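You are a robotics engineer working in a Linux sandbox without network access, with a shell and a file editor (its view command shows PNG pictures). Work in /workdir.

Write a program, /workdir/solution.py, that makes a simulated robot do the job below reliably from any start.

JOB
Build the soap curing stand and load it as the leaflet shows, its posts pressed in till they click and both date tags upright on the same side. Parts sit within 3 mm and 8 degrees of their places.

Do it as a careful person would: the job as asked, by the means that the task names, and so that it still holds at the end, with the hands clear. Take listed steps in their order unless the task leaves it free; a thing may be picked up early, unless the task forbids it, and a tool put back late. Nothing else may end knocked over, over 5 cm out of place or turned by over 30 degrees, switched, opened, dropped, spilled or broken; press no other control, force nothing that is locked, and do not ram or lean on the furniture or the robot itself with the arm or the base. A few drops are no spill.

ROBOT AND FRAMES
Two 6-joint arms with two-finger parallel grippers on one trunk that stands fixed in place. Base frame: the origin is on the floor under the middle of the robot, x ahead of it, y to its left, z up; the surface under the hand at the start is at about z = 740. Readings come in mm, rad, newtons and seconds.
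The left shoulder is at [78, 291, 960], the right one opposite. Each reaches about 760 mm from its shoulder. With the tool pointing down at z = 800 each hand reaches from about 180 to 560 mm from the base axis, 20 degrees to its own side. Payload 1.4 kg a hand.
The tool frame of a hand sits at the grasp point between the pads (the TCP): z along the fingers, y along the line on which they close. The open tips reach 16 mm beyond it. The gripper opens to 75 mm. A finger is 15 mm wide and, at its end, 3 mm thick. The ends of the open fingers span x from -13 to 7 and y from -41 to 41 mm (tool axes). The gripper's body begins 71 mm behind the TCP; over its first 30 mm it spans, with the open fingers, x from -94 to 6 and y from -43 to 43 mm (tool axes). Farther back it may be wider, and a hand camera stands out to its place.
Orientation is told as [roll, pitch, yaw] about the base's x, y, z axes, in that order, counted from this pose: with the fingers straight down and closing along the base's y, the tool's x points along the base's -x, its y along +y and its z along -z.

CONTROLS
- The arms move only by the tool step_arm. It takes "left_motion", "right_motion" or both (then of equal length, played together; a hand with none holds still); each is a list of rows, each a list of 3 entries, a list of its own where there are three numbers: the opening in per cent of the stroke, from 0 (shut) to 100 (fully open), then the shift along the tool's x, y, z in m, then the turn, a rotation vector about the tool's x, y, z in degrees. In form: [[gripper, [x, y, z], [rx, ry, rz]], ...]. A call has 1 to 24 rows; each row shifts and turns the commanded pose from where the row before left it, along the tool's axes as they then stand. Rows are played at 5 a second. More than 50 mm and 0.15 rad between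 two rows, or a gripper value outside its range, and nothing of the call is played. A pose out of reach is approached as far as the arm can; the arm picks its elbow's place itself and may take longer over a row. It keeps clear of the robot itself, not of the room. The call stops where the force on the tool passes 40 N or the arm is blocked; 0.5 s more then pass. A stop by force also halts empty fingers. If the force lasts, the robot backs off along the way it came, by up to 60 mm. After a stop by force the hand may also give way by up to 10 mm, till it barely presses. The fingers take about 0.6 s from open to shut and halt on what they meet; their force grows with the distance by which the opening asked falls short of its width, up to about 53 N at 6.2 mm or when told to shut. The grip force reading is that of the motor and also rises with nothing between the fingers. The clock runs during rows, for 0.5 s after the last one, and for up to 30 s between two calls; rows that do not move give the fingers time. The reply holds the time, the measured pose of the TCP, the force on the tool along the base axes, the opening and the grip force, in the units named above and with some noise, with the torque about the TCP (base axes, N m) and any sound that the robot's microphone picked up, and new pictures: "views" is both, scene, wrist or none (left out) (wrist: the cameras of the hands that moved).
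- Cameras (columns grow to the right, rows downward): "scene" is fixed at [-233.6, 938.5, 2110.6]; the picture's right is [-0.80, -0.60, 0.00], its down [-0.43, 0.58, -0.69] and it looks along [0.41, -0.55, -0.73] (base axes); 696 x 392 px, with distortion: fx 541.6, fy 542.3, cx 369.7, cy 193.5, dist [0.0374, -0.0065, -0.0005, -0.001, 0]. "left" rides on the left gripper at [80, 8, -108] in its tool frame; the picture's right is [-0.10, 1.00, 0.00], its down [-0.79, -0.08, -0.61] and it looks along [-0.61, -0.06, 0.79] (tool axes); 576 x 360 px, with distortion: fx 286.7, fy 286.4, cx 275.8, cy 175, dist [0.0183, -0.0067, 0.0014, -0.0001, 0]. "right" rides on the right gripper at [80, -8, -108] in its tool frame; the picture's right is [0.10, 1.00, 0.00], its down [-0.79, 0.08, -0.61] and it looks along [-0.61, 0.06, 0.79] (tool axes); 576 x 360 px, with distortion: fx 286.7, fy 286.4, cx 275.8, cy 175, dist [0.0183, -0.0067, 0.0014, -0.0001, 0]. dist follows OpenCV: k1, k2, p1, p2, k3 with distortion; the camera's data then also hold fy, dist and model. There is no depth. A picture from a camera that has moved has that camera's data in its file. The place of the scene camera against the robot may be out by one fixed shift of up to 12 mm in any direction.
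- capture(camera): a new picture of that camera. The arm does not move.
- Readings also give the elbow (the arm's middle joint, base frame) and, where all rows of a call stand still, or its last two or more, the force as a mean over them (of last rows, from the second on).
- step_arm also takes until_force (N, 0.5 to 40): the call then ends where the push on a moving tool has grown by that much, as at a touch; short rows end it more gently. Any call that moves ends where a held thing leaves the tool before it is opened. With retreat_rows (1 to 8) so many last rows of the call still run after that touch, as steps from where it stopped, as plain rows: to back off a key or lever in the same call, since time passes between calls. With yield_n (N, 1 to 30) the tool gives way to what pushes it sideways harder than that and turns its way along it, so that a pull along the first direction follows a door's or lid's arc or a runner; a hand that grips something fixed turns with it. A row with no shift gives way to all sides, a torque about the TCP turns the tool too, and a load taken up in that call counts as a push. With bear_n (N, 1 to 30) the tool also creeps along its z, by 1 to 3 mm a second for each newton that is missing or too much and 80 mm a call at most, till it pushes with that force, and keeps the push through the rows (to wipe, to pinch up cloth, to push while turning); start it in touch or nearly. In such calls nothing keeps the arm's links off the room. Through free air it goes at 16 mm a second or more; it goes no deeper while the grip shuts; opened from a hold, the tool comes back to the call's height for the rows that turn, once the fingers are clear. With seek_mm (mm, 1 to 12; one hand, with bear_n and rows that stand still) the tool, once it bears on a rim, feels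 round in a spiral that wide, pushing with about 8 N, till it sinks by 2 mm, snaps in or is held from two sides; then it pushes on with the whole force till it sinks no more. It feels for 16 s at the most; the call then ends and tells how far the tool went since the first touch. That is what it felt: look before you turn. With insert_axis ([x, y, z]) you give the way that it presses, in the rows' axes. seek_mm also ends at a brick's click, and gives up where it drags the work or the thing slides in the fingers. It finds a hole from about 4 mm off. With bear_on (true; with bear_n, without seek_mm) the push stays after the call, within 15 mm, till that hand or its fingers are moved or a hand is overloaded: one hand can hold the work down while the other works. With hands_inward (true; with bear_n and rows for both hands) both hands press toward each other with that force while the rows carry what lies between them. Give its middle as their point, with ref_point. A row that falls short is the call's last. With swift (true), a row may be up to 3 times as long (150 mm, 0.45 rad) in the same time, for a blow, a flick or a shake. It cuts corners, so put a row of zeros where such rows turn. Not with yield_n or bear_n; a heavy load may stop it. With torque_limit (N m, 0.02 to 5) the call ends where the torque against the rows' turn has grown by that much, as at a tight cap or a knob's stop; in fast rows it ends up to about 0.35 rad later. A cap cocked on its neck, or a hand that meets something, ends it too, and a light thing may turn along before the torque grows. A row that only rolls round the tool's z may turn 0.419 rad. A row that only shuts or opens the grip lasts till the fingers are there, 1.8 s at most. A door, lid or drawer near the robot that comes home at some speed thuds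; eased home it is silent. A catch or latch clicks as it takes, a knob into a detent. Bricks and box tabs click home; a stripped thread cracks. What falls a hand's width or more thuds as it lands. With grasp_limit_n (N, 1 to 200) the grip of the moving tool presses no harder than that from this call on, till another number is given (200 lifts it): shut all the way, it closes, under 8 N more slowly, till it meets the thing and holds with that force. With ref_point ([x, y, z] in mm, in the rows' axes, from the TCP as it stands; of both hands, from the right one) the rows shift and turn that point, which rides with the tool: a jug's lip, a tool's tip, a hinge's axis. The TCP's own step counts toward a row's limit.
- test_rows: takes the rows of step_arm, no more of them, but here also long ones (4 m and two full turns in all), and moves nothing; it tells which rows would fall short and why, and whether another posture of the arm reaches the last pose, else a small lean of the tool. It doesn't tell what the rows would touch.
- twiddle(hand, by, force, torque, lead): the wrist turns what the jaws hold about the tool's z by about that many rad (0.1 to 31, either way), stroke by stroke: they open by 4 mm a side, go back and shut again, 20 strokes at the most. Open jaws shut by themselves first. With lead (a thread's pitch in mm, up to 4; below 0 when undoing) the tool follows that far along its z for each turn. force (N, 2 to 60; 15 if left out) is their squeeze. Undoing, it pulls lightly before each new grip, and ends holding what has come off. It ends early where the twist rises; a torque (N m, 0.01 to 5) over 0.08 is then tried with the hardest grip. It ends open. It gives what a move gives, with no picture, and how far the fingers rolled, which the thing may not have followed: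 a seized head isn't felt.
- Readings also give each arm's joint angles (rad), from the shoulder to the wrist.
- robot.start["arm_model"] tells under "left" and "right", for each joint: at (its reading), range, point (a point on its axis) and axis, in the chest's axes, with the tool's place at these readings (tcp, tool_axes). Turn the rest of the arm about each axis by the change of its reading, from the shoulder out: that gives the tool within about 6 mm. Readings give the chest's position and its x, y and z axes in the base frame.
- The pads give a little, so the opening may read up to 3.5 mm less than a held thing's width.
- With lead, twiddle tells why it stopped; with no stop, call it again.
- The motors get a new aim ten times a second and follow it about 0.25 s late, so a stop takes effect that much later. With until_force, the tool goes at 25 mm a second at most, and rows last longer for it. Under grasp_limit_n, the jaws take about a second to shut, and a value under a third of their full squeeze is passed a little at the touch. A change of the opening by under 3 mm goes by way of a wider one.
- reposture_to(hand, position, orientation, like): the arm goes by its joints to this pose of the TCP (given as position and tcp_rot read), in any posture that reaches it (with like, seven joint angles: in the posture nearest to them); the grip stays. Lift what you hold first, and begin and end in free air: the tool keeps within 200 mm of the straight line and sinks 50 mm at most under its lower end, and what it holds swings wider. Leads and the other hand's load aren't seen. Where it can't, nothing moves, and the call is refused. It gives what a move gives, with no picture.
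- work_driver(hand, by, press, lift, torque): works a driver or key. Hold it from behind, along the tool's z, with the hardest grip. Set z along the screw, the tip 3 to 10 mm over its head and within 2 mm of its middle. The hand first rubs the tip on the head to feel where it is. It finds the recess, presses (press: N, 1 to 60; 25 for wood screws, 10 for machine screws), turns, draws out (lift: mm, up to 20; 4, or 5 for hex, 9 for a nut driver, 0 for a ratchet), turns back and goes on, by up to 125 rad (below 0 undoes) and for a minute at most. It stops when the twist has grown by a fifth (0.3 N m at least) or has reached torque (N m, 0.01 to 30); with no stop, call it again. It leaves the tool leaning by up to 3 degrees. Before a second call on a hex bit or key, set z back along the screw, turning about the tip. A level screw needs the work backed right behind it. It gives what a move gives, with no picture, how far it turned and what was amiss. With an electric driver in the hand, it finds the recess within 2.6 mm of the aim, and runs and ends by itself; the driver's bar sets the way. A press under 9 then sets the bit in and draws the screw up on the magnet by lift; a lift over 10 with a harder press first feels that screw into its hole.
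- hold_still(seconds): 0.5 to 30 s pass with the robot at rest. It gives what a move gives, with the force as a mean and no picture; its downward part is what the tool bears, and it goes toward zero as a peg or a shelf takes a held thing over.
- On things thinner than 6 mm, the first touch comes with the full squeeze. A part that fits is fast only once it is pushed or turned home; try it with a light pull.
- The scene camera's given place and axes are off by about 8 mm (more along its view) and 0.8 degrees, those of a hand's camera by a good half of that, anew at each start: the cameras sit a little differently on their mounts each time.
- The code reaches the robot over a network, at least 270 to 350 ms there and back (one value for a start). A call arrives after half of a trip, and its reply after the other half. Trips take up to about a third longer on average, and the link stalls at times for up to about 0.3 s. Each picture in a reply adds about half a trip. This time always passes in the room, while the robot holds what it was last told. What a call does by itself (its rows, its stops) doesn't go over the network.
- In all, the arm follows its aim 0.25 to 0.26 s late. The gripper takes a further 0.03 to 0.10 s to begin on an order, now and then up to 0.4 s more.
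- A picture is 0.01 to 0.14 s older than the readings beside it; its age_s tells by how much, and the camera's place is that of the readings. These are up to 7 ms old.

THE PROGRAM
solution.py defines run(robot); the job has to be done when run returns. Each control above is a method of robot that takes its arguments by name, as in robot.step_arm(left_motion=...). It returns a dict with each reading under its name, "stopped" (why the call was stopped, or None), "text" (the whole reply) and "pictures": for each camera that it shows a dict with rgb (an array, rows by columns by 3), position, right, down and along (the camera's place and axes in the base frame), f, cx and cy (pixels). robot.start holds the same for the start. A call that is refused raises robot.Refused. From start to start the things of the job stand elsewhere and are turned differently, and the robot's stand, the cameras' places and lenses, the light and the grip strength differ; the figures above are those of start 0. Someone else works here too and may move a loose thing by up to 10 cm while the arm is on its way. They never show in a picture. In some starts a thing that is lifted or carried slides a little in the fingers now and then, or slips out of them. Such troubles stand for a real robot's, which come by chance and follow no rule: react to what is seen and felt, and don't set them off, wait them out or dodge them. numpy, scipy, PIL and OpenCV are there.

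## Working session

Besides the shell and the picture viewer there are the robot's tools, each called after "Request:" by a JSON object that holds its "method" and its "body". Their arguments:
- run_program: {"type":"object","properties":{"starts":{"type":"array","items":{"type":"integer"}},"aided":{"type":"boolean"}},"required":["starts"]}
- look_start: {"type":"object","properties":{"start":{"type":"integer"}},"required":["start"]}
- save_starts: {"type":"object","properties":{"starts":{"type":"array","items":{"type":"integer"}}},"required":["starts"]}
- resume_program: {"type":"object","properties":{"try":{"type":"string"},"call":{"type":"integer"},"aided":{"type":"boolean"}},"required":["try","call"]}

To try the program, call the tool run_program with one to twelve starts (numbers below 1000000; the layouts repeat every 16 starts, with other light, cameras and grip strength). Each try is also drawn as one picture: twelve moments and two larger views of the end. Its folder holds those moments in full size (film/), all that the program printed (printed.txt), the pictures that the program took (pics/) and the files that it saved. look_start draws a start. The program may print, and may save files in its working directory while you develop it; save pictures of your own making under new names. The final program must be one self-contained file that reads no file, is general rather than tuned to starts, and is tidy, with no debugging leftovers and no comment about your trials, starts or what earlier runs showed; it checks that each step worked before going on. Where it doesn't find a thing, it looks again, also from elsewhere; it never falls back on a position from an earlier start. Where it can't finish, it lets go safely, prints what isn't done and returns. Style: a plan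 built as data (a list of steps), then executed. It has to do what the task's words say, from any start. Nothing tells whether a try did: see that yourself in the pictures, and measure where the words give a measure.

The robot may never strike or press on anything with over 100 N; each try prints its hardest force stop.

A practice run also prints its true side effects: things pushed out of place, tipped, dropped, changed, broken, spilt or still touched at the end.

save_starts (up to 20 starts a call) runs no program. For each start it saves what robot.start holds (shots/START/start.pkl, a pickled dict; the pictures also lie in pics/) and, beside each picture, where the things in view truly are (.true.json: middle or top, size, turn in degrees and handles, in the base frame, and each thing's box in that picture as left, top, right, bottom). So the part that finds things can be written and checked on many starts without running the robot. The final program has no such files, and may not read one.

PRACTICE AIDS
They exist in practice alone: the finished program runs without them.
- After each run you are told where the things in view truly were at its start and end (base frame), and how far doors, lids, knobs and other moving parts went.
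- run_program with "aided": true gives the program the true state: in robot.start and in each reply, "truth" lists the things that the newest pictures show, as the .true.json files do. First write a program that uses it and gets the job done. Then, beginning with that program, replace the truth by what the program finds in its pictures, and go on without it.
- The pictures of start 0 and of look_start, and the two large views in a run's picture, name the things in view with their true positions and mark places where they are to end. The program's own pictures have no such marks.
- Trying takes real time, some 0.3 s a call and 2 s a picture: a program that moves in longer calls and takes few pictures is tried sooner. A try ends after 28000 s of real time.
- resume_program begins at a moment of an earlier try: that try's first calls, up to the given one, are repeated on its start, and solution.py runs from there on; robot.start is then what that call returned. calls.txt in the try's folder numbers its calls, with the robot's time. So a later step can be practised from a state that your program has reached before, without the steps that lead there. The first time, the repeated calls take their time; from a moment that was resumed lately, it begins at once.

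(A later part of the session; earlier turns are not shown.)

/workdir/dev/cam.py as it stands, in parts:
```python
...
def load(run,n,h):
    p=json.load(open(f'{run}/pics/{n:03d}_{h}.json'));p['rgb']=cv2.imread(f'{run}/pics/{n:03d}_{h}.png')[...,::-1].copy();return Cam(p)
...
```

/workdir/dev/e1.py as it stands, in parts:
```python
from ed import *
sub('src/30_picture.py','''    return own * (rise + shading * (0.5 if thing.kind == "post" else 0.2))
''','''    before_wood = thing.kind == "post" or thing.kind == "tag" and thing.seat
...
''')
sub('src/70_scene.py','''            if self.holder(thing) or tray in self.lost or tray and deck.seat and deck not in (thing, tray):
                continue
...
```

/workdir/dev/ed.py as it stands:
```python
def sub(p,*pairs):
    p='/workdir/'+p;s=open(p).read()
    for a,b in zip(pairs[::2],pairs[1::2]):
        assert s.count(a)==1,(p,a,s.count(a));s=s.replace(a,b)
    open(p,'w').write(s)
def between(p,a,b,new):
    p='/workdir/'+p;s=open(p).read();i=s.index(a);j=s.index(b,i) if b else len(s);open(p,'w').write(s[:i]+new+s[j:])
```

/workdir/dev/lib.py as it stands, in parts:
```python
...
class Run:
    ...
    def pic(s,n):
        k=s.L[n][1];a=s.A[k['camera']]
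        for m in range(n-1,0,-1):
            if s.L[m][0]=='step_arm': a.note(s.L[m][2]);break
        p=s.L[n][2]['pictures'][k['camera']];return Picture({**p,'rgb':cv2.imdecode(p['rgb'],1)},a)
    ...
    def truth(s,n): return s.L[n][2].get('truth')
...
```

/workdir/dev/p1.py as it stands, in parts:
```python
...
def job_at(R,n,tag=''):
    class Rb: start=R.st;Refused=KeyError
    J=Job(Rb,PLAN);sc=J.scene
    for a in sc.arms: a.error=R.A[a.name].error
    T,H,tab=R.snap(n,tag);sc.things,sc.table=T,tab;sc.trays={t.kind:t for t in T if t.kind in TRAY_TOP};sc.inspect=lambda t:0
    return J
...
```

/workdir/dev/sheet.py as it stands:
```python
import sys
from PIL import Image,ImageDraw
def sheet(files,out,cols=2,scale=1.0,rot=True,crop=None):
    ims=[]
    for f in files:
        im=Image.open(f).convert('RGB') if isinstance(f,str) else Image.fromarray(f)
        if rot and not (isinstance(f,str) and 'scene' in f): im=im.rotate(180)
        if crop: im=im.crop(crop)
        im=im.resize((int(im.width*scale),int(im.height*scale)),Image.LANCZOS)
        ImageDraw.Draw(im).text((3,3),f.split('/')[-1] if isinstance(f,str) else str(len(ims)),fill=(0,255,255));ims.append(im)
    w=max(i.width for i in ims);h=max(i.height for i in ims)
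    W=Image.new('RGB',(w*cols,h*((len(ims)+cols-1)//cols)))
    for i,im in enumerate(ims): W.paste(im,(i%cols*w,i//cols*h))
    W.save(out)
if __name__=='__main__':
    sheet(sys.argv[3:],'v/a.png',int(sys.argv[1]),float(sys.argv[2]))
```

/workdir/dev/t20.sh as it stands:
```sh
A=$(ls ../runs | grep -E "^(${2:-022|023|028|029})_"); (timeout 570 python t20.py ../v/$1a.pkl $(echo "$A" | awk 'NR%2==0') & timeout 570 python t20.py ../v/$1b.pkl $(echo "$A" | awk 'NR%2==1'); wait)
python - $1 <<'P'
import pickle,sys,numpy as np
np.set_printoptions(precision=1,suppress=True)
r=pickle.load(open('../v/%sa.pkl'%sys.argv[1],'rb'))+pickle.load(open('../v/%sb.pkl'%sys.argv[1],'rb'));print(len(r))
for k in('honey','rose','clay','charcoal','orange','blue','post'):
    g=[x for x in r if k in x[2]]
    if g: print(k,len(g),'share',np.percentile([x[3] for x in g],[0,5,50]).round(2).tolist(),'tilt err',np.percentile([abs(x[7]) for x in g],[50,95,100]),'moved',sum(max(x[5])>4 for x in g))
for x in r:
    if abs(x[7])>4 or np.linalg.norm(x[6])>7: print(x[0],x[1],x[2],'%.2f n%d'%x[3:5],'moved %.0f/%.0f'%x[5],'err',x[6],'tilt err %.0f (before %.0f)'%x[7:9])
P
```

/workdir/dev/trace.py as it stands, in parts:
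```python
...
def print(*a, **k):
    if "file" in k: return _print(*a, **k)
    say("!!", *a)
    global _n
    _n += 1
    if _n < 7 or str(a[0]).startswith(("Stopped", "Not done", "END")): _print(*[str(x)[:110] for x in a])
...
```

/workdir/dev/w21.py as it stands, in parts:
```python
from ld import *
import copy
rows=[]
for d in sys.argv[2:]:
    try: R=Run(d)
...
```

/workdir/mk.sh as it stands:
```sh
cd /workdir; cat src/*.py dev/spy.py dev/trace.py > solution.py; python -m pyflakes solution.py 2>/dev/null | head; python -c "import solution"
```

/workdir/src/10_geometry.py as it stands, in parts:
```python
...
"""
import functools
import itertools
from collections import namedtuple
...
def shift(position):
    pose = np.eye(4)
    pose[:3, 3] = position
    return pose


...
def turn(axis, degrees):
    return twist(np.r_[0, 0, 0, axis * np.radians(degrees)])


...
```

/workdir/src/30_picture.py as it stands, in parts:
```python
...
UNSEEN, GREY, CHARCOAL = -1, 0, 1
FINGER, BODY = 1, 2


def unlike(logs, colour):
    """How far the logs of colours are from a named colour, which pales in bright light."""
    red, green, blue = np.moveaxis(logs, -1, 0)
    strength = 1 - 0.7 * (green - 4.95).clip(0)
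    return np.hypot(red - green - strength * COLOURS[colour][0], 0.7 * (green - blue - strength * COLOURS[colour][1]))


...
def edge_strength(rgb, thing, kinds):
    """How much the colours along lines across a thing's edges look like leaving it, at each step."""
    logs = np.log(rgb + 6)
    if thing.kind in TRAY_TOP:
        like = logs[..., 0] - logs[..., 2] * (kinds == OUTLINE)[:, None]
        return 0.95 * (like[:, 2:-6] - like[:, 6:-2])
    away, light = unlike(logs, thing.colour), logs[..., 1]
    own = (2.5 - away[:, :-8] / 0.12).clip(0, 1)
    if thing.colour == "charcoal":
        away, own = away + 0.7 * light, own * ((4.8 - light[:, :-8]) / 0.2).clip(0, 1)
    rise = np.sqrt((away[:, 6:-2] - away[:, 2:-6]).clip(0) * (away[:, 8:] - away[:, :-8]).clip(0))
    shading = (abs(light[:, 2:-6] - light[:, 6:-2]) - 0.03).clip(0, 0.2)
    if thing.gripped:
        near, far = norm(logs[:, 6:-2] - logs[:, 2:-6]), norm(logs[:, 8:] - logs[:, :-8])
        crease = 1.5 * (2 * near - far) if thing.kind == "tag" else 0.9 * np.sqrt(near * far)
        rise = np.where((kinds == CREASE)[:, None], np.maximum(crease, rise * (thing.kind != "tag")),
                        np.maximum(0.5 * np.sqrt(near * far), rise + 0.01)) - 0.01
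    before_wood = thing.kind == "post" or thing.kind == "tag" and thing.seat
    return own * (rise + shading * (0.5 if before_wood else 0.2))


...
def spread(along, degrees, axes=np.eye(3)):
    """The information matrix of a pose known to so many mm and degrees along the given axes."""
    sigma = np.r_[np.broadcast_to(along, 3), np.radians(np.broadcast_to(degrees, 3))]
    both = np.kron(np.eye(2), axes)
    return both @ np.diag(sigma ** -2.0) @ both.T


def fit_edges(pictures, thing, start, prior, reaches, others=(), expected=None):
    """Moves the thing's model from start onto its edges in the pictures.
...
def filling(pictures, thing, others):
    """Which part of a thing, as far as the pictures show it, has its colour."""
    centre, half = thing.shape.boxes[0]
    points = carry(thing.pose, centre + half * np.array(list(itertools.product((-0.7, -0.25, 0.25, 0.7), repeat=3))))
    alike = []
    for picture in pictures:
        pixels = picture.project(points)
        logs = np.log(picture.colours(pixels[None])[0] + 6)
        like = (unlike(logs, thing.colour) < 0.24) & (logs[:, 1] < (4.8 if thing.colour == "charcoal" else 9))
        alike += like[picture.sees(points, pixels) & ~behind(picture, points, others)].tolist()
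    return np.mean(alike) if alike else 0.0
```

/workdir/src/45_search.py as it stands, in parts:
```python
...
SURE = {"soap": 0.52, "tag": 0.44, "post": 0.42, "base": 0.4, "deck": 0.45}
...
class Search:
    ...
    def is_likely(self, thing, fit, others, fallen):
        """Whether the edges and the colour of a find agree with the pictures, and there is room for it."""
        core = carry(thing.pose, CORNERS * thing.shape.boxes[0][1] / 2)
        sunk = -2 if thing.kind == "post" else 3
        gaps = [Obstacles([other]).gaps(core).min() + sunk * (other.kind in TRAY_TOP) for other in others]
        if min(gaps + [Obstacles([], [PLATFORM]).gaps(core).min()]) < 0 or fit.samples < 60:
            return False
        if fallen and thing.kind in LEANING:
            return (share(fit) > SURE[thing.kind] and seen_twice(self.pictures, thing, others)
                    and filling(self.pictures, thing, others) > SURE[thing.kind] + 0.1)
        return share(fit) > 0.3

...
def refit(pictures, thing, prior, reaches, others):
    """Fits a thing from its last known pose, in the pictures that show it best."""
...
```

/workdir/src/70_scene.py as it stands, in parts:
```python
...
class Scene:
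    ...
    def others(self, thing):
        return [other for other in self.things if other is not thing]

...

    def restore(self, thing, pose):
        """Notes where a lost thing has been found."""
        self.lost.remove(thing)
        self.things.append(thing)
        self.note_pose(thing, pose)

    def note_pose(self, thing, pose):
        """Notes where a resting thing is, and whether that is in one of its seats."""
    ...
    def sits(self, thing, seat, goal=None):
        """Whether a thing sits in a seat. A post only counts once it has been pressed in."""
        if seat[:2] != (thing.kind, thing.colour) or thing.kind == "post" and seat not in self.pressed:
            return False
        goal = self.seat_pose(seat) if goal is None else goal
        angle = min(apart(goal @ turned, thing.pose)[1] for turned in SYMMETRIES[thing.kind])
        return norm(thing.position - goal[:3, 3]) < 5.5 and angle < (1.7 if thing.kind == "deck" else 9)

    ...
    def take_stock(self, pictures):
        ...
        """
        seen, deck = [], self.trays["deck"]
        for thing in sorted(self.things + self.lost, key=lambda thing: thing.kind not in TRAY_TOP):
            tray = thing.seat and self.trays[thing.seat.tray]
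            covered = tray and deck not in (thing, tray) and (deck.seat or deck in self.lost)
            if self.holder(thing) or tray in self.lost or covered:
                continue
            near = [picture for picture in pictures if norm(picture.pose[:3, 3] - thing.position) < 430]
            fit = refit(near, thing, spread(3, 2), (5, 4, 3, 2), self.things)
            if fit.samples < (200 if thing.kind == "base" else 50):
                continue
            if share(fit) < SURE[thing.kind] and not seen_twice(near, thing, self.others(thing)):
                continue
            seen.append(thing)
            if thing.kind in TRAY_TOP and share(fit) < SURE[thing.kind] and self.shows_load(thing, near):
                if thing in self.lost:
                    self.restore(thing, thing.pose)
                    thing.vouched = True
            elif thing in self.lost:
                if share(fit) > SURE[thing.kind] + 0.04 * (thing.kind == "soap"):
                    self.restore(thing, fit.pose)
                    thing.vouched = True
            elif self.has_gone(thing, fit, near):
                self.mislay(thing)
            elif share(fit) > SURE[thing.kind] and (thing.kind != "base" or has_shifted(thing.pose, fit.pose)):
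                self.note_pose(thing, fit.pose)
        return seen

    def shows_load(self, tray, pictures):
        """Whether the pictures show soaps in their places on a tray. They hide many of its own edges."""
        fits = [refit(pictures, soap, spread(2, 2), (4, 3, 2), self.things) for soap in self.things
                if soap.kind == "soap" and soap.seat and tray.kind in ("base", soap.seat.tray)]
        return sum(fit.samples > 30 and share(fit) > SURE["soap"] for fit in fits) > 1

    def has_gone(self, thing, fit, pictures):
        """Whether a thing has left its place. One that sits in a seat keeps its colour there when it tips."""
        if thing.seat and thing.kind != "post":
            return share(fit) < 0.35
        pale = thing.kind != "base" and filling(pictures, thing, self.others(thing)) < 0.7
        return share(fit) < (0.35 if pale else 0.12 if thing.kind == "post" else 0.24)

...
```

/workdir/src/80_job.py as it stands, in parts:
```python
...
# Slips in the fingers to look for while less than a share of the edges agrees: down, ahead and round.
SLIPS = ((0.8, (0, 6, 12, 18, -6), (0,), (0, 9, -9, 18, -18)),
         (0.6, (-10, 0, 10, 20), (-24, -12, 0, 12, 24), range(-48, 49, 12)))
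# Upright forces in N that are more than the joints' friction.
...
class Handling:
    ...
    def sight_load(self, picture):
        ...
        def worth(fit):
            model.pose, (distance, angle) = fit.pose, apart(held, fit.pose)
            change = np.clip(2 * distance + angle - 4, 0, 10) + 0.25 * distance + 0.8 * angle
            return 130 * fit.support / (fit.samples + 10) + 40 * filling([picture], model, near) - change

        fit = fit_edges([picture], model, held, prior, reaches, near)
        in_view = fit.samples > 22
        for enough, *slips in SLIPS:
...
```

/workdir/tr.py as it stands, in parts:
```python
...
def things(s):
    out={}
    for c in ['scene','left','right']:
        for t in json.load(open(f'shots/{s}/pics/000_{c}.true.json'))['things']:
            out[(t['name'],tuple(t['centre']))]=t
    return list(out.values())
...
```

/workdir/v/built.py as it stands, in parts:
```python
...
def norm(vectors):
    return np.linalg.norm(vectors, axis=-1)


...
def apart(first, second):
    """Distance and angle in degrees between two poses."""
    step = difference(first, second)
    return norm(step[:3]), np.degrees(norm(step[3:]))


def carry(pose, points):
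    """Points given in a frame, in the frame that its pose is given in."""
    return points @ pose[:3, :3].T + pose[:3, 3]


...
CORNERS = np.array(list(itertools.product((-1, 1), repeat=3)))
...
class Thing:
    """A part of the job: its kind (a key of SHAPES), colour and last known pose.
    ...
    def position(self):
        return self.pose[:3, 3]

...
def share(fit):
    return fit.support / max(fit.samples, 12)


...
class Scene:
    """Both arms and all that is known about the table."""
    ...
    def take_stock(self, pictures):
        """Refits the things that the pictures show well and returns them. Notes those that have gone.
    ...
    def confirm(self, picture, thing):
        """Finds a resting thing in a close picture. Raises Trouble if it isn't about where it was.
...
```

View /workdir/v/a.png

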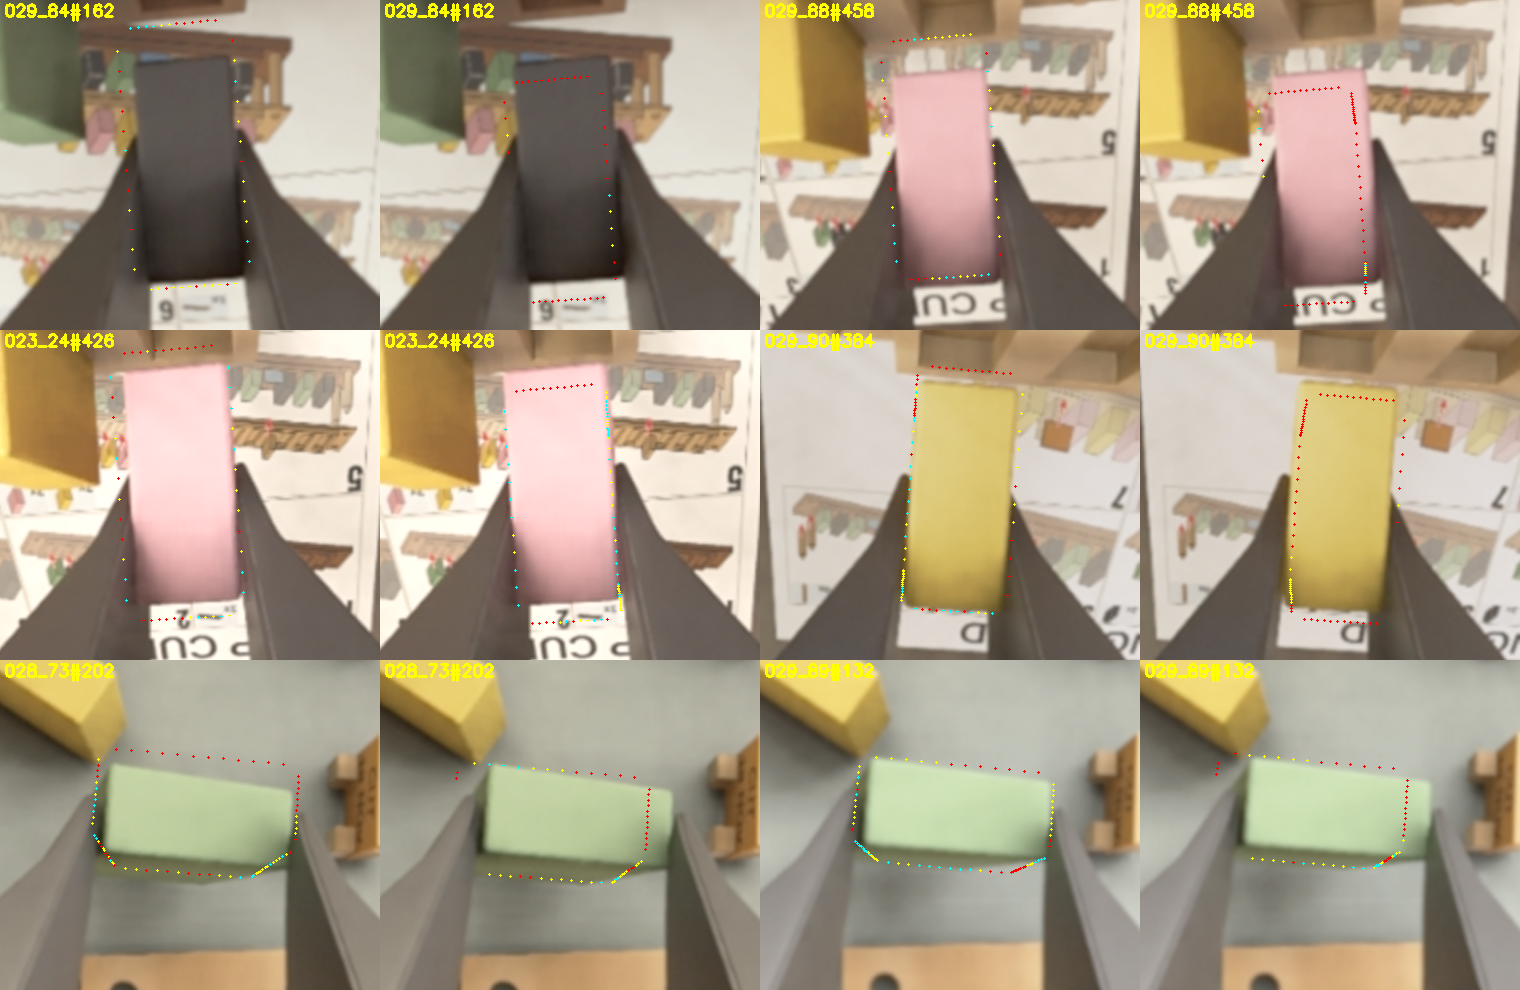

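```bash
cd /workdir/dev; cat > t25.py <<'P'
from ld import *
np.set_printoptions(precision=0)
r=pickle.load(open('../v/c_a.pkl','rb'))+pickle.load(open('../v/c_b.pkl','rb'))
Rs={}
for d,n,name,tool,hold,u,C in r:
    M=tool@hold;e=M[:3,3]-u['centre'];lean=int(np.degrees(np.arctan2(-tool[2,0],-tool[2,2])))
    if norm(e)<8.5 or 'soap' not in name: continue
    R=Rs.get(d) or Rs.setdefault(d,Run(d))
    i=[k for k,x in enumerate(R.S) if x[0]==n and x[1]=='load'][0]
    j=[k for k in range(i) if R.S[k][1].startswith('confirm')][-1];cf=R.S[j];p=R.pic(cf[0])
    k,c=name.split()[::-1]
    T=[Thing(kk,cc,MM) for kk,cc,MM,s in cf[3]]
    t=min([t for t in T if t.name==name],key=lambda t:norm(t.position-carry(p.tool,50*Z)))
    v=min([v for v in R.truth(cf[0]) if c in v['name']],key=lambda v:norm(np.array(v['centre'])-t.position))
    sc=Scene.__new__(Scene);sc.things=T;sc.lost=[];before=t.position.copy();f=sc.confirm(p,t)
    ax=p.tool[:3,:3]
    print(d,n,name[:5],'lean',int(np.degrees(np.arctan2(-p.tool[2,0],-p.tool[2,2]))),'>',lean,'e',e,'in tool',-e@tool[:3,:3],'in soap',-e@M[:3,:3],'| before confirm',before-v['centre'],'after',t.position-v['centre'],'%.2f'%share(f))
P
timeout 400 python t25.py; grep -n -B14 -A3 "#162 pic" ../runs/029_start84/log.txt | cut -c1-170
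```

```text
023_start24 426 rose  lean 52 > 51 e [-16.   1.  -3.] in tool [-12.  -1.  11.] in soap [-16.   1.   3.] | before confirm [-3.  2. -1.] after [-5.  3. -3.] 0.87
023_start29 408 honey lean 43 > 45 e [-16.  -2.  -3.] in tool [-13.   2.   9.] in soap [16.  2.  3.] | before confirm [-0.  0. -2.] after [-3.  3. -3.] 0.77
023_start42 389 honey lean 43 > 44 e [-12.  -1.   0.] in tool [-9.  1.  9.] in soap [-12.  -1.  -0.] | before confirm [-1. -2. -1.] after [-2.  0. -1.] 0.83
028_start73 202 clay  lean 44 > -44 e [-6. -2.  7.] in tool [-6. -6.  4.] in soap [-7.  2. -6.] | before confirm [-1. -0. -0.] after [-3. -1.  0.] 0.91
028_start73 504 rose  lean 51 > 52 e [-9.  3.  1.] in tool [-5. -3.  8.] in soap [ 9. -3. -1.] | before confirm [-3.  2.  3.] after [-10.  -0.   0.] 0.76
028_start79 200 charc lean 44 > 44 e [-15.  -0.  -5.] in tool [-14.   0.   7.] in soap [-15.  -0.   5.] | before confirm [-0. -2.  1.] after [ 1. -1.  1.] 0.97
029_start81 134 clay  lean 45 > 44 e [-7. -2. -4.] in tool [-8.  3.  3.] in soap [-7. -3.  4.] | before confirm [-4. -1.  0.] after [-5. -4.  1.] 0.84
029_start81 393 honey lean 52 > 52 e [-13.  -4.  -0.] in tool [-8.  4. 10.] in soap [13.  4.  0.] | before confirm [-1. -3. -1.] after [-2.  1. -0.] 0.78
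029_start83 363 rose  lean 52 > 52 e [ -4.  -2. -11.] in tool [-11.   2.  -4.] in soap [ 4.  2. 11.] | before confirm [ 0.  1. -0.] after [0. 2. 1.] 0.56
029_start89 195 charc lean 29 > 30 e [ 2. -2. 22.] in tool [13.  1. 18.] in soap [ -2.   1. -22.] | before confirm [1. 2. 1.] after [-0.  0. -1.] 0.94
029_start92 601 rose  lean 44 > 45 e [-17.   1.  -1.] in tool [-13.  -1.  12.] in soap [-17.   1.   1.] | before confirm [-1.  0.  2.] after [-7.  3. -1.] 0.72
023_start28 334 honey lean 29 > 30 e [-1. -2. 21.] in tool [10.  2. 19.] in soap [ -1.  -2. -21.] | before confirm [-4. -2.  1.] after [-1. -0.  1.] 0.92
023_start28 389 rose  lean 44 > 44 e [-18.   0.  -2.] in tool [-14.   0.  11.] in soap [-18.  -0.   2.] | before confirm [0. 0. 1.] after [-1. -1. -3.] 0.82
028_start65 418 honey lean 52 > 52 e [-12.  -4.  -0.] in tool [-8.  4.  9.] in soap [12.  4.  1.] | before confirm [-2. -2. -1.] after [-2.  0. -0.] 0.87
028_start68 114 clay  lean 44 > 44 e [ 7.  2. -8.] in tool [ -0.  -2. -10.] in soap [-7. -2.  8.] | before confirm [-1.  1.  2.] after [-4.  9. -1.] 0.77
029_start84 162 charc lean 50 > 52 e [-20.   2.  -6.] in tool [-17.  -2.  12.] in soap [-20.   2.   6.] | before confirm [-5.  1. -5.] after [-4.  3. -8.] 0.55
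029_start84 165 charc lean 50 > 44 e [-16.  -7.   4.] in tool [-9. -2. 15.] in soap [-17.   2.  -4.] | before confirm [-5.  1. -5.] after [-4.  3. -8.] 0.55
029_start88 458 rose  lean 52 > 52 e [-14.   4.  -8.] in tool [-15.  -4.   6.] in soap [-14.   4.   8.] | before confirm [-4.  1. -1.] after [-5.  5. -3.] 0.80
029_start88 462 rose  lean 52 > 43 e [-1. 14.  3.] in tool [-8.  1. 12.] in soap [-14.  -1.  -3.] | before confirm [-4.  1. -1.] after [-5.  5. -3.] 0.80
029_start90 384 honey lean 52 > 51 e [-9. -2. -4.] in tool [-8.  2.  5.] in soap [-9. -2.  4.] | before confirm [-1. -2. -1.] after [-2. -2. -0.] 0.54
239-   #153 picture left
240-  confirm charcoal soap [-12.6   8.3  -2.6   0.3   0.5   5.5] share 0.40 n51
241-MOVE charcoal soap [704.8 171.1 760.8] left w22 lean 43>45 askew 40 cost 5.4 SEAT [584.6  -0.7 789. ]
242-   #154 t290/269/27 l n4  [672.2 191.1 834. ] F [ 7.  -0.8 -0.4] w 75.1 0.1  
243-   #155 picture left
244-  confirm charcoal soap [ 8.6 -8.4 -1.2 -0.4  0.4 -4.3] share 0.83 n78
245-MOVE charcoal soap [713.5 162.7 759.6] left w22 lean 51>52 askew 40 cost 5.9 SEAT [584.6  -0.7 789. ]
246-   #156 t293/271/28 l n3  [688.3 183.1 825.3] F [ 0.3 -0.6  1. ] w 75.1 0.0  
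247-   #157 picture left
248-  confirm charcoal soap [ 0.7  2.8 -2.1 -0.8  0.7 -0.4] share 0.55 n58
249-   #158 t297/273/28 l n13 until=18 [714.2 170.9 765.6] F [-5.6  1.8  1.1] w 75.1 0.1  
250-   #159 t300/275/28 l n1 grasp=40 [713.4 170.  764.3] F [-0.4 -0.3 -0.7] w 21.8 37.1  
251-   #160 t301/276/28 l n4  [712.  169.2 785.6] F [ 7.8 -0.9 -2.9] w 21.8 37.2  
252-   #161 t307/280/28 l n24  [579.9   1.7 828.3] F [ 0.1 -0.1  1.1] w 21.8 37.1  
253:   #162 picture left
254-  load [ 1.7 -0.2  4.1 -0.  -8.7  0.5] share 0.67 n78 rel [ 1.7  1.9 37.  -0.1 -8.5  0.3]
255-  tray [-0.7  1.3 -4.3  0.1  0.2  0.4]
256-   #163 t309/283/28 l n3  [579.4   0.9 830.2] F [ 3.6 -2.  -3.2] w 21.8 37.0  
```

```bash
cd /workdir/dev; python - <<'P'
from ed import *
sub('src/80_job.py',
'''SLIPS = ((0.8, (0, 6, 12, 18, -6), (0,), (0, 9, -9, 18, -18)),
''','''SLIPS = ((0.8, range(-10, 26, 5), range(-12, 25, 6), (0,)),
''',
'''            change = np.clip(2 * distance + angle - 4, 0, 10) + 0.25 * distance + 0.8 * angle
            return 130 * fit.support / (fit.samples + 10) + 40 * filling([picture], model, near) - change

        fit = fit_edges([picture], model, held, prior, reaches, near)
''','''            change = np.clip(2 * distance + angle - 4, 0, 10) + 0.5 * distance + 0.8 * angle + 3 * np.clip(angle - 4, 0, 8)
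            agreed = fit.support / (max(fit.samples, 0.6 * first.samples) + 10) * (fit.samples > 22)
            return 130 * agreed + 40 * filling([picture], model, near) - change

        fit = first = fit_edges([picture], model, held, prior, reaches, near)
''')
sub('src/30_picture.py',
'''def unlike(logs, colour):
    """How far the logs of colours are from a named colour, which pales in bright light."""
    red, green, blue = np.moveaxis(logs, -1, 0)
    strength = 1 - 0.7 * (green - 4.95).clip(0)
''','''def unlike(logs, colour, paling=0.7):
    """How far the logs of colours are from a named colour, which pales in bright light."""
    red, green, blue = np.moveaxis(logs, -1, 0)
    strength = 1 - paling * (green - 4.95).clip(0)
''',
'''    own = (2.5 - away[:, :-8] / 0.12).clip(0, 1)
''','''    glaring = np.minimum(away, unlike(logs, thing.colour, GLARE)) if thing.seat else away
    own = (2.5 - glaring[:, :-8] / 0.12).clip(0, 1)
''',
'''FINGER, BODY = 1, 2
''','''FINGER, BODY = 1, 2
# Some cameras pale a bright face by so much.
GLARE = 1.8
''')
sub('src/70_scene.py',
'''        self.things.append(thing)
        self.note_pose(thing, pose)
''','''        self.things.append(thing)
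        self.note_pose(thing, pose)
        thing.vouched = vouched or bool(thing.seat)
''',
'''    def restore(self, thing, pose):''','''    def restore(self, thing, pose, vouched=False):''',
'''                    self.restore(thing, thing.pose)
                    thing.vouched = True
''','''                    self.restore(thing, thing.pose, vouched=True)
''',
'''                    self.restore(thing, fit.pose)
                    thing.vouched = True
''','''                    self.restore(thing, fit.pose, vouched=True)
''',
'''            return share(fit) < 0.35
''','''            return share(fit) < (0.2 if thing.vouched else 0.35)
''',
'''            fit = refit(near, thing, spread(3, 2), (5, 4, 3, 2), self.things)
''','''            fit = self.refit_resting(near, thing)
''',
'''    def shows_load(self, tray, pictures):''','''    def refit_resting(self, pictures, thing):
        """Refits a thing. A soap that fits its pocket badly may have stuck on the rim with one end."""
        def fit_from(pose):
            model = copy.copy(thing)
            model.pose = pose
            return refit(pictures, model, spread(3, 2), (5, 4, 3, 2), self.others(thing))

        fit = fit_from(thing.pose)
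        if thing.kind == "soap" and thing.seat and share(fit) < 0.65:
            stuck = max((fit_from(shift(0.6 * abs(tilt) * Z) @ thing.pose @ turn(Y, tilt)) for tilt in (-11, -6, 6, 11)),
                        key=merit)
            if share(stuck) > max(share(fit) + 0.18, SURE["soap"]):
                return stuck
        return fit

    def shows_load(self, tray, pictures):''',
'''angle < (1.7 if thing.kind == "deck" else 9)''','''angle < {"deck": 1.7, "soap": 6}.get(thing.kind, 9)''')
sub('src/10_geometry.py','import functools\n','import copy\nimport functools\n')
sub('src/45_search.py',
'''        core = carry(thing.pose, CORNERS * thing.shape.boxes[0][1] / 2)
''','''        core = carry(thing.pose, np.array(list(itertools.product((-0.55, 0, 0.55), repeat=3))) * thing.shape.boxes[0][1])
''')
P
sh t20.sh new; cat w16.py
```

```text
481
honey 92 share [0.56, 0.61, 0.81] tilt err [0.5 1.7 3.7] moved 16
rose 103 share [0.62, 0.67, 0.81] tilt err [0.5 1.9 8.6] moved 18
clay 113 share [0.66, 0.73, 0.83] tilt err [ 0.4  1.9 15.1] moved 17
charcoal 105 share [0.57, 0.72, 0.83] tilt err [ 0.6  1.4 11.9] moved 13
orange 29 share [0.36, 0.67, 0.87] tilt err [0.5 1.3 1.5] moved 0
blue 30 share [0.77, 0.8, 0.86] tilt err [0.6 1.1 1.4] moved 0
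post 9 share [0.66, 0.67, 0.74] tilt err [0.5 0.8 1. ] moved 0
023_start24 426 rose soap 0.62 n78 moved 4/1 err [-15.8   0.7   1. ] tilt err 0 (before 1)
028_start73 202 clay soap 0.69 n48 moved 26/0 err [-6.1 22.5 -1.3] tilt err 15 (before 15)
028_start79 137 clay soap 0.66 n78 moved 2/2 err [-2.9 -0.   3. ] tilt err -9 (before -11)
029_start81 393 honey soap 0.70 n48 moved 18/1 err [ 5.5 -4.3 -1.2] tilt err 0 (before -1)
029_start89 132 clay soap 0.84 n78 moved 12/6 err [-6.8 -3.  -6.7] tilt err 14 (before 15)
029_start92 157 clay soap 0.66 n78 moved 0/0 err [-2.9 -1.9  0.7] tilt err -6 (before -6)
029_start92 296 clay soap 0.73 n78 moved 1/0 err [-1.8  0.1  1. ] tilt err -6 (before -6)
028_start78 335 rose soap 0.67 n78 moved 1/0 err [-4.3  0.6  0.1] tilt err -4 (before -4)
029_start84 165 charcoal soap 0.90 n78 moved 14/0 err [-4.   0.5  4. ] tilt err -12 (before -12)
029_start88 462 rose soap 0.78 n78 moved 11/1 err [-0.8  3.2  3.5] tilt err -9 (before -9)
from p1 import *
R=Run('028_start74')
for n,ns in ((467,(465,467)),(474,(469,472,474)),(481,(476,478,481)),(488,(483,485,488)),(511,(505,507,511))):
    J=job_at(R,467,'stock');sc=J.scene;P=[R.pic(m) for m in ns]
    if n>480: sc.mislay(sc.trays['deck'])
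    t0=time.time();seen=sc.take_stock(P);print(n,[(t.name[:6],bool(t.seat)) for t in seen],[t.name for t in sc.lost],round(time.time()-t0,1))
```

```bash
cd /workdir/dev; cp ../src/30_picture.py /tmp/30.bak; python - <<'P'
from ed import *
sub('src/30_picture.py',
'''    points = carry(thing.pose, centre + half * np.array(list(itertools.product((-0.7, -0.25, 0.25, 0.7), repeat=3))))
''','''    steps = np.linspace(-1, 1, 4) * (0.92 if thing.gripped and thing.kind == "soap" else 0.7)
    points = carry(thing.pose, centre + half * np.array(list(itertools.product(steps, repeat=3))))
''')
P
sh t20.sh new2; cat p1.py | head -50; grep -n "STOCK\|MISLAY\|FOUND" ../runs/029_start90/log.txt | tail -8 | cut -c1-200;  grep -n -B8 "STOCK" ../runs/029_start90/log.txt | grep picture | tail -8
```

```text
481
honey 92 share [0.56, 0.61, 0.81] tilt err [0.5 1.7 3.7] moved 16
rose 103 share [0.62, 0.67, 0.81] tilt err [0.5 1.9 8.6] moved 18
clay 113 share [0.66, 0.73, 0.83] tilt err [ 0.4  1.9 15.1] moved 17
charcoal 105 share [0.57, 0.72, 0.83] tilt err [ 0.6  1.4 11.9] moved 13
orange 29 share [0.36, 0.67, 0.87] tilt err [0.5 1.3 1.5] moved 0
blue 30 share [0.77, 0.8, 0.86] tilt err [0.6 1.1 1.4] moved 0
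post 9 share [0.66, 0.67, 0.74] tilt err [0.5 0.8 1. ] moved 0
023_start24 426 rose soap 0.62 n78 moved 4/1 err [-15.8   0.7   1. ] tilt err 0 (before 1)
028_start73 202 clay soap 0.69 n48 moved 26/0 err [-6.1 22.5 -1.3] tilt err 15 (before 15)
028_start79 137 clay soap 0.66 n78 moved 2/2 err [-2.9 -0.   3. ] tilt err -9 (before -11)
029_start81 393 honey soap 0.70 n48 moved 18/1 err [ 5.5 -4.3 -1.2] tilt err 0 (before -1)
029_start89 132 clay soap 0.84 n78 moved 12/6 err [-6.8 -3.  -6.7] tilt err 14 (before 15)
029_start92 157 clay soap 0.66 n78 moved 0/0 err [-2.9 -1.9  0.7] tilt err -6 (before -6)
029_start92 296 clay soap 0.73 n78 moved 1/0 err [-1.8  0.1  1. ] tilt err -6 (before -6)
028_start78 335 rose soap 0.67 n78 moved 1/0 err [-4.3  0.6  0.1] tilt err -4 (before -4)
029_start84 165 charcoal soap 0.90 n78 moved 14/0 err [-4.   0.5  4. ] tilt err -12 (before -12)
029_start88 462 rose soap 0.78 n78 moved 11/1 err [-0.8  3.2  3.5] tilt err -9 (before -9)
from ld import *
def job_at(R,n,tag=''):
    class Rb: start=R.st;Refused=KeyError
    J=Job(Rb,PLAN);sc=J.scene
    for a in sc.arms: a.error=R.A[a.name].error
    T,H,tab=R.snap(n,tag);sc.things,sc.table=T,tab;sc.trays={t.kind:t for t in T if t.kind in TRAY_TOP};sc.inspect=lambda t:0
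    return J
def lean_of(M): return int(np.degrees(np.arctan2(-M[2,0],-M[2,2])))
def show(m): return m and '%s %s %s w%d lean %d>%d c%.1f %s %s ax %s'%(m.thing.name,m.thing.position,m.arm.name,m.grasp.width,lean_of(m.thing.pose@m.grasp.pose),lean_of(m.target@m.grasp.pose),m.cost,'SEAT' if m.seat else 'STAGE',m.target[:3,3],m.target[:3,2])
if __name__=='__main__':
    R=Run('024_start44')
    for n,tag in ((399,'move'),(418,'stock')):
        J=job_at(R,n,tag);sc=J.scene
        print([(t.name,t.position.round().tolist(),bool(t.seat)) for t in sc.things if t.kind in('post','base','deck')])
        t=[t for t in sc.things if t.kind=='post' and not t.seat][0];print(t.pose)
        seat=J.open_seats(PLAN[2])[0];print(sc.seat_pose(seat)[:3,3])
        pl=J.planner(t);b=pl.source.best()[0].reshape(2,-1);print(np.isfinite(b).sum(1))
        st=pl.choices([sc.seat_pose(seat)]);st.check(0,pl.obstacles,leaving=True);g=st.best()[0].reshape(2,-1)
        for k,a in enumerate(sc.arms): print(a.name,'src',[(i,round(float(c),1)) for i,c in enumerate(b[k]) if np.isfinite(c)],'goal',[(i,round(float(c),1)) for i,c in enumerate(g[k]) if np.isfinite(c)])
        t0=time.time();m=pl.move_to(seat,sc.seat_pose(seat),sc.arms[1],False);print(show(m),time.time()-t0)
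227:  STOCK [('base', 0), ('deck', 1), ('clay s', 'S'), ('clay s', 'S'), ('clay s', 'S'), ('charco', 'S'), ('charco', 'S')]
234:  STOCK [('base', 0), ('deck', 2), ('rose s', 1), ('clay s', 'S'), ('clay s', 'S'), ('charco', 'S'), ('charco', 'S')]
271:  STOCK [('base', 0), ('deck', 1), ('rose s', 2), ('rose s', 2), ('clay s', 'S'), ('clay s', 'S'), ('clay s', 'S'), ('charco', 'S'), ('charco', 'S'), ('charco', 'S'), ('blue t', 'S')]
398:  STOCK [('base', 0), ('deck', 2), ('post', 'S'), ('post', 'S'), ('post', 'S'), ('post', 'S'), ('rose s', 3), ('clay s', 'S'), ('clay s', 'S'), ('clay s', 'S'), ('charco', 'S'), ('charco', 'S'), (
430:  STOCK [('base', 0), ('deck', 'S')]
648:  STOCK [('deck', 'S'), ('honey ', 'S'), ('honey ', 'S'), ('honey ', 'S'), ('rose s', 'S'), ('rose s', 'S'), ('rose s', 'S')]
685:  STOCK [('base', 0), ('deck', 'S'), ('honey ', 'S'), ('honey ', 'S'), ('honey ', 'S'), ('rose s', 'S'), ('rose s', 'S'), ('rose s', 'S'), ('orange', 'S')]
690:  STOCK [('base', 0), ('deck', 'S'), ('honey ', 'S'), ('honey ', 'S'), ('honey ', 'S'), ('rose s', 'S'), ('rose s', 'S'), ('rose s', 'S'), ('orange', 'S')]
642-   #432 picture right
645-   #434 picture right
647-   #436 picture right
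678-   #457 picture right
682-   #460 picture right
684-   #462 picture right
687-   #464 picture right
689-   #466 picture right
```

```bash
cd /workdir/dev; cp /tmp/30.bak ../src/30_picture.py; sed -n 60,100p lib.py; cat > t26.py <<'P'
# replays every take_stock and reports seated things that become unseated or lost, with the truth
from p1 import *
np.set_printoptions(precision=0)
tot=0
for d in sys.argv[1:]:
    R=Run(d)
    for x in R.S:
        if x[1]!='stock': continue
        n=x[0];ns=[]
        for m in range(n,max(0,n-9),-1):
            if R.L[m][0]=='capture':
                if any(y[0]==m and y[1]!='stock' and m!=n and not y[1].startswith(('move','mislay','search')) for y in R.S) or any(y[0]==m and m!=n and y[1]=='stock' for y in R.S): break
                ns.append(m)
        ns=ns[:3]
        J=job_at(R,n,'stock');sc=J.scene;sc.pressed={t.seat for t in sc.things if t.seat};P=[R.pic(m) for m in ns]
        was={t:(t.seat,t.pose) for t in sc.things if t.seat};seen=sc.take_stock(P);tot+=sum(t in was for t in seen)
        for t,(s,M) in was.items():
            if not t.seat:
                u=min([u for m in ns for u in R.truth(m) or [] if t.kind in u['name']],key=lambda u:norm(np.array(u['centre'])-M[:3,3]),default=None)
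                print(d,n,len(ns),t.name,'LOST' if t in sc.lost else 'unseated %.1f/%.1f'%apart(M,t.pose),'truth',u and (np.array(u['centre'])-M[:3,3],u['tilt']))
print('seen seated',tot)
P
A=$(ls ../runs | grep -E "^(028|029)_"); (timeout 570 python t26.py $(echo "$A" | awk 'NR%2==0') > /tmp/a.txt & timeout 570 python t26.py $(echo "$A" | awk 'NR%2==1') > /tmp/b.txt; wait); cat /tmp/a.txt /tmp/b.txt
```

```text
            try: s.L.append(pickle.load(f))
            except Exception: break
        f=open(d+'/state.pkl','rb')
        while True:
            try: s.S.append(pickle.load(f))
            except Exception: break
        s.A=arms_of(s.st);s.A['right'].error,s.A['left'].error=s.S[-1][2]
        if not os.environ.get('NOWB'):
            x=[y for y in s.S if y[1]=='survey'][0];tab=s.snap(x[0],'survey')[2];P=[s.pic(n) for n in range(1,x[0]+1) if s.L[n][0]=='capture']
            for a in s.A.values(): a.white_balance=tab.white_balance([p for p in P if p.arm is a])
    def pic(s,n):
        k=s.L[n][1];a=s.A[k['camera']]
        for m in range(n-1,0,-1):
            if s.L[m][0]=='step_arm': a.note(s.L[m][2]);break
        p=s.L[n][2]['pictures'][k['camera']];return Picture({**p,'rgb':cv2.imdecode(p['rgb'],1)},a)
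    def snap(s,n,tag=''):
        c=[x for x in s.S if x[0]<=n and x[1].startswith(tag)];x=[y for y in c if y[0]==c[-1][0]][0]
        T=[]
        for k,c,M,seat in x[3]: T.append(Thing(k,c,M));T[-1].seat=seat and Seat(*seat)
        tab=Table.__new__(Table);tab.__dict__.update(x[5] or {});return T,dict(x[4]),tab
    def truth(s,n): return s.L[n][2].get('truth')
def grid(ims,cols,name='v/a.png'):
    h=max(i.shape[0] for i in ims);w=max(i.shape[1] for i in ims);ims=[np.pad(i,((0,h-i.shape[0]),(0,w-i.shape[1]),(0,0))) for i in ims]
    ims+=[ims[0]*0]*(-len(ims)%cols);cv2.imwrite('/workdir/'+name,np.vstack([np.hstack(ims[k:k+cols]) for k in range(0,len(ims),cols)])[...,::-1])
def label(im,t): cv2.putText(im,str(t),(4,16),0,.55,(255,255,0),2);return im
029_start83 429 2 rose soap LOST truth (array([ 4., -0.,  0.]), 0)
seen seated 512Traceback (most recent call last):
  File "/workdir/dev/t26.py", line 16, in <module>
    was={t:(t.seat,t.pose) for t in sc.things if t.seat};seen=sc.take_stock(P);tot+=sum(t in was for t in seen)
                                                              ~~~~~~~~~~~~~^^^
  File "/workdir/v/built.py", line 1772, in take_stock
    seen, deck = [], self.trays["deck"]
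                     ~~~~~~~~~~^^^^^^^^
KeyError: 'deck'
```

```bash
cd /workdir/dev; sed -i "s/        J=job_at(R,n,'stock');sc=J.scene;/        J=job_at(R,n,'stock');sc=J.scene\n        if len(sc.trays)<2: continue\n        /" t26.py; A=$(ls ../runs | grep -E "^(028|029)_" | awk 'NR%2==1'); (timeout 570 python t26.py $(echo "$A" | awk 'NR%2==0') > /tmp/a.txt & timeout 570 python t26.py $(echo "$A" | awk 'NR%2==1') > /tmp/b.txt; wait); cat /tmp/a.txt /tmp/b.txt; echo $A; grep -n "MISLAY\|!!" ../runs/029_start83/log.txt | cut -c1-150; sed -n '/#424 /,/#436 /p' ../runs/029_start83/log.txt | cut -c1-200
```

```text
029_start86 152 2 clay soap LOST truth (array([2., 0., 0.]), 0)
029_start90 436 2 honey soap unseated 5.6/10.4 truth (array([4., 2., 6.]), 11)
029_start90 462 2 honey soap unseated 5.4/10.5 truth (array([4., 2., 6.]), 11)
029_start90 466 2 honey soap unseated 5.7/10.5 truth (array([4., 2., 6.]), 11)
seen seated 258
028_start74 682 3 honey soap LOST truth (array([  2., -17.,  11.]), 0)
028_start74 682 3 honey soap LOST truth (array([  3., -18.,  13.]), 0)
028_start74 682 3 honey soap LOST truth (array([  4., -19.,  12.]), 0)
028_start74 682 3 rose soap LOST truth (array([  2., -17.,  13.]), 0)
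028_start74 682 3 rose soap LOST truth (array([  2., -17.,  12.]), 0)
028_start74 682 3 rose soap LOST truth (array([  2., -18.,  13.]), 0)
029_start80 258 2 clay soap LOST truth (array([ 2., 10., -3.]), 60)
029_start80 258 2 charcoal soap LOST truth (array([ 2., 10., -2.]), 56)
029_start80 262 2 post LOST truth None
029_start84 659 2 orange tag LOST truth (array([  2.,  -1., -90.]), 0)
seen seated 796
028_start65 028_start68 028_start74 028_start78 029_start80 029_start82 029_start84 029_start86 029_start88 029_start90
655:  MISLAY rose soap [ 548.  -198.6  879. ]
683:!! END calls 450 cpu 94 troubles 0 seated 19
   #424 t940/856/92 r n24  [510.  -76.4 961.9] F [-1.3 -0.9 -1.9] w 0.0 41.2  
   #425 t946/858/92 r n24  [477.7 -37.8 996.3] F [-1.4 -0.9 -2. ] w 0.0 40.8  
   #426 t947/859/92 r n2  [477.5 -37.  998.7] F [3.  3.1 2.3] w 0.0 41.3  
   #427 picture right
   #428 t951/861/92 r n12  [ 479.3 -126.3  999.6] F [3.  2.  0.9] w 0.0 40.6  
   #429 picture right
  MISLAY rose soap [ 548.  -198.6  879. ]
  STOCK [('deck', 'S'), ('honey ', 'S'), ('honey ', 'S'), ('honey ', 'S'), ('rose s', 'S'), ('rose s', 'L'), ('rose s', 'S')]
   #430 t954/863/93 r n11  [ 477.6  -36.8 1001.1] F [-4.2 -3.9 -2.7] w 0.0 41.3  
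   #431 picture right
   #432 t958/865/93 r n11  [ 479.1 -126.8  997.4] F [4.  1.2 1.3] w 0.0 40.3  
   #433 picture right
  STOCK [('deck', 'S'), ('honey ', 'S'), ('honey ', 'S'), ('honey ', 'S'), ('rose s', 'S'), ('rose s', 'S'), ('rose s', 'S')]
   #434 t962/867/93 r n11  [ 477.8  -37.  1000.3] F [-4.6 -3.5 -2.7] w 0.0 41.1  
   #435 picture right
   #436 t966/869/93 r n11  [ 478.8 -126.2  998.3] F [2.9 1.4 1.2] w 0.0 40.4  
```

```bash
cd /workdir; sh mk.sh; python -c "import ast;ast.parse(open('solution.py').read())"
```

```text
(no output)
```

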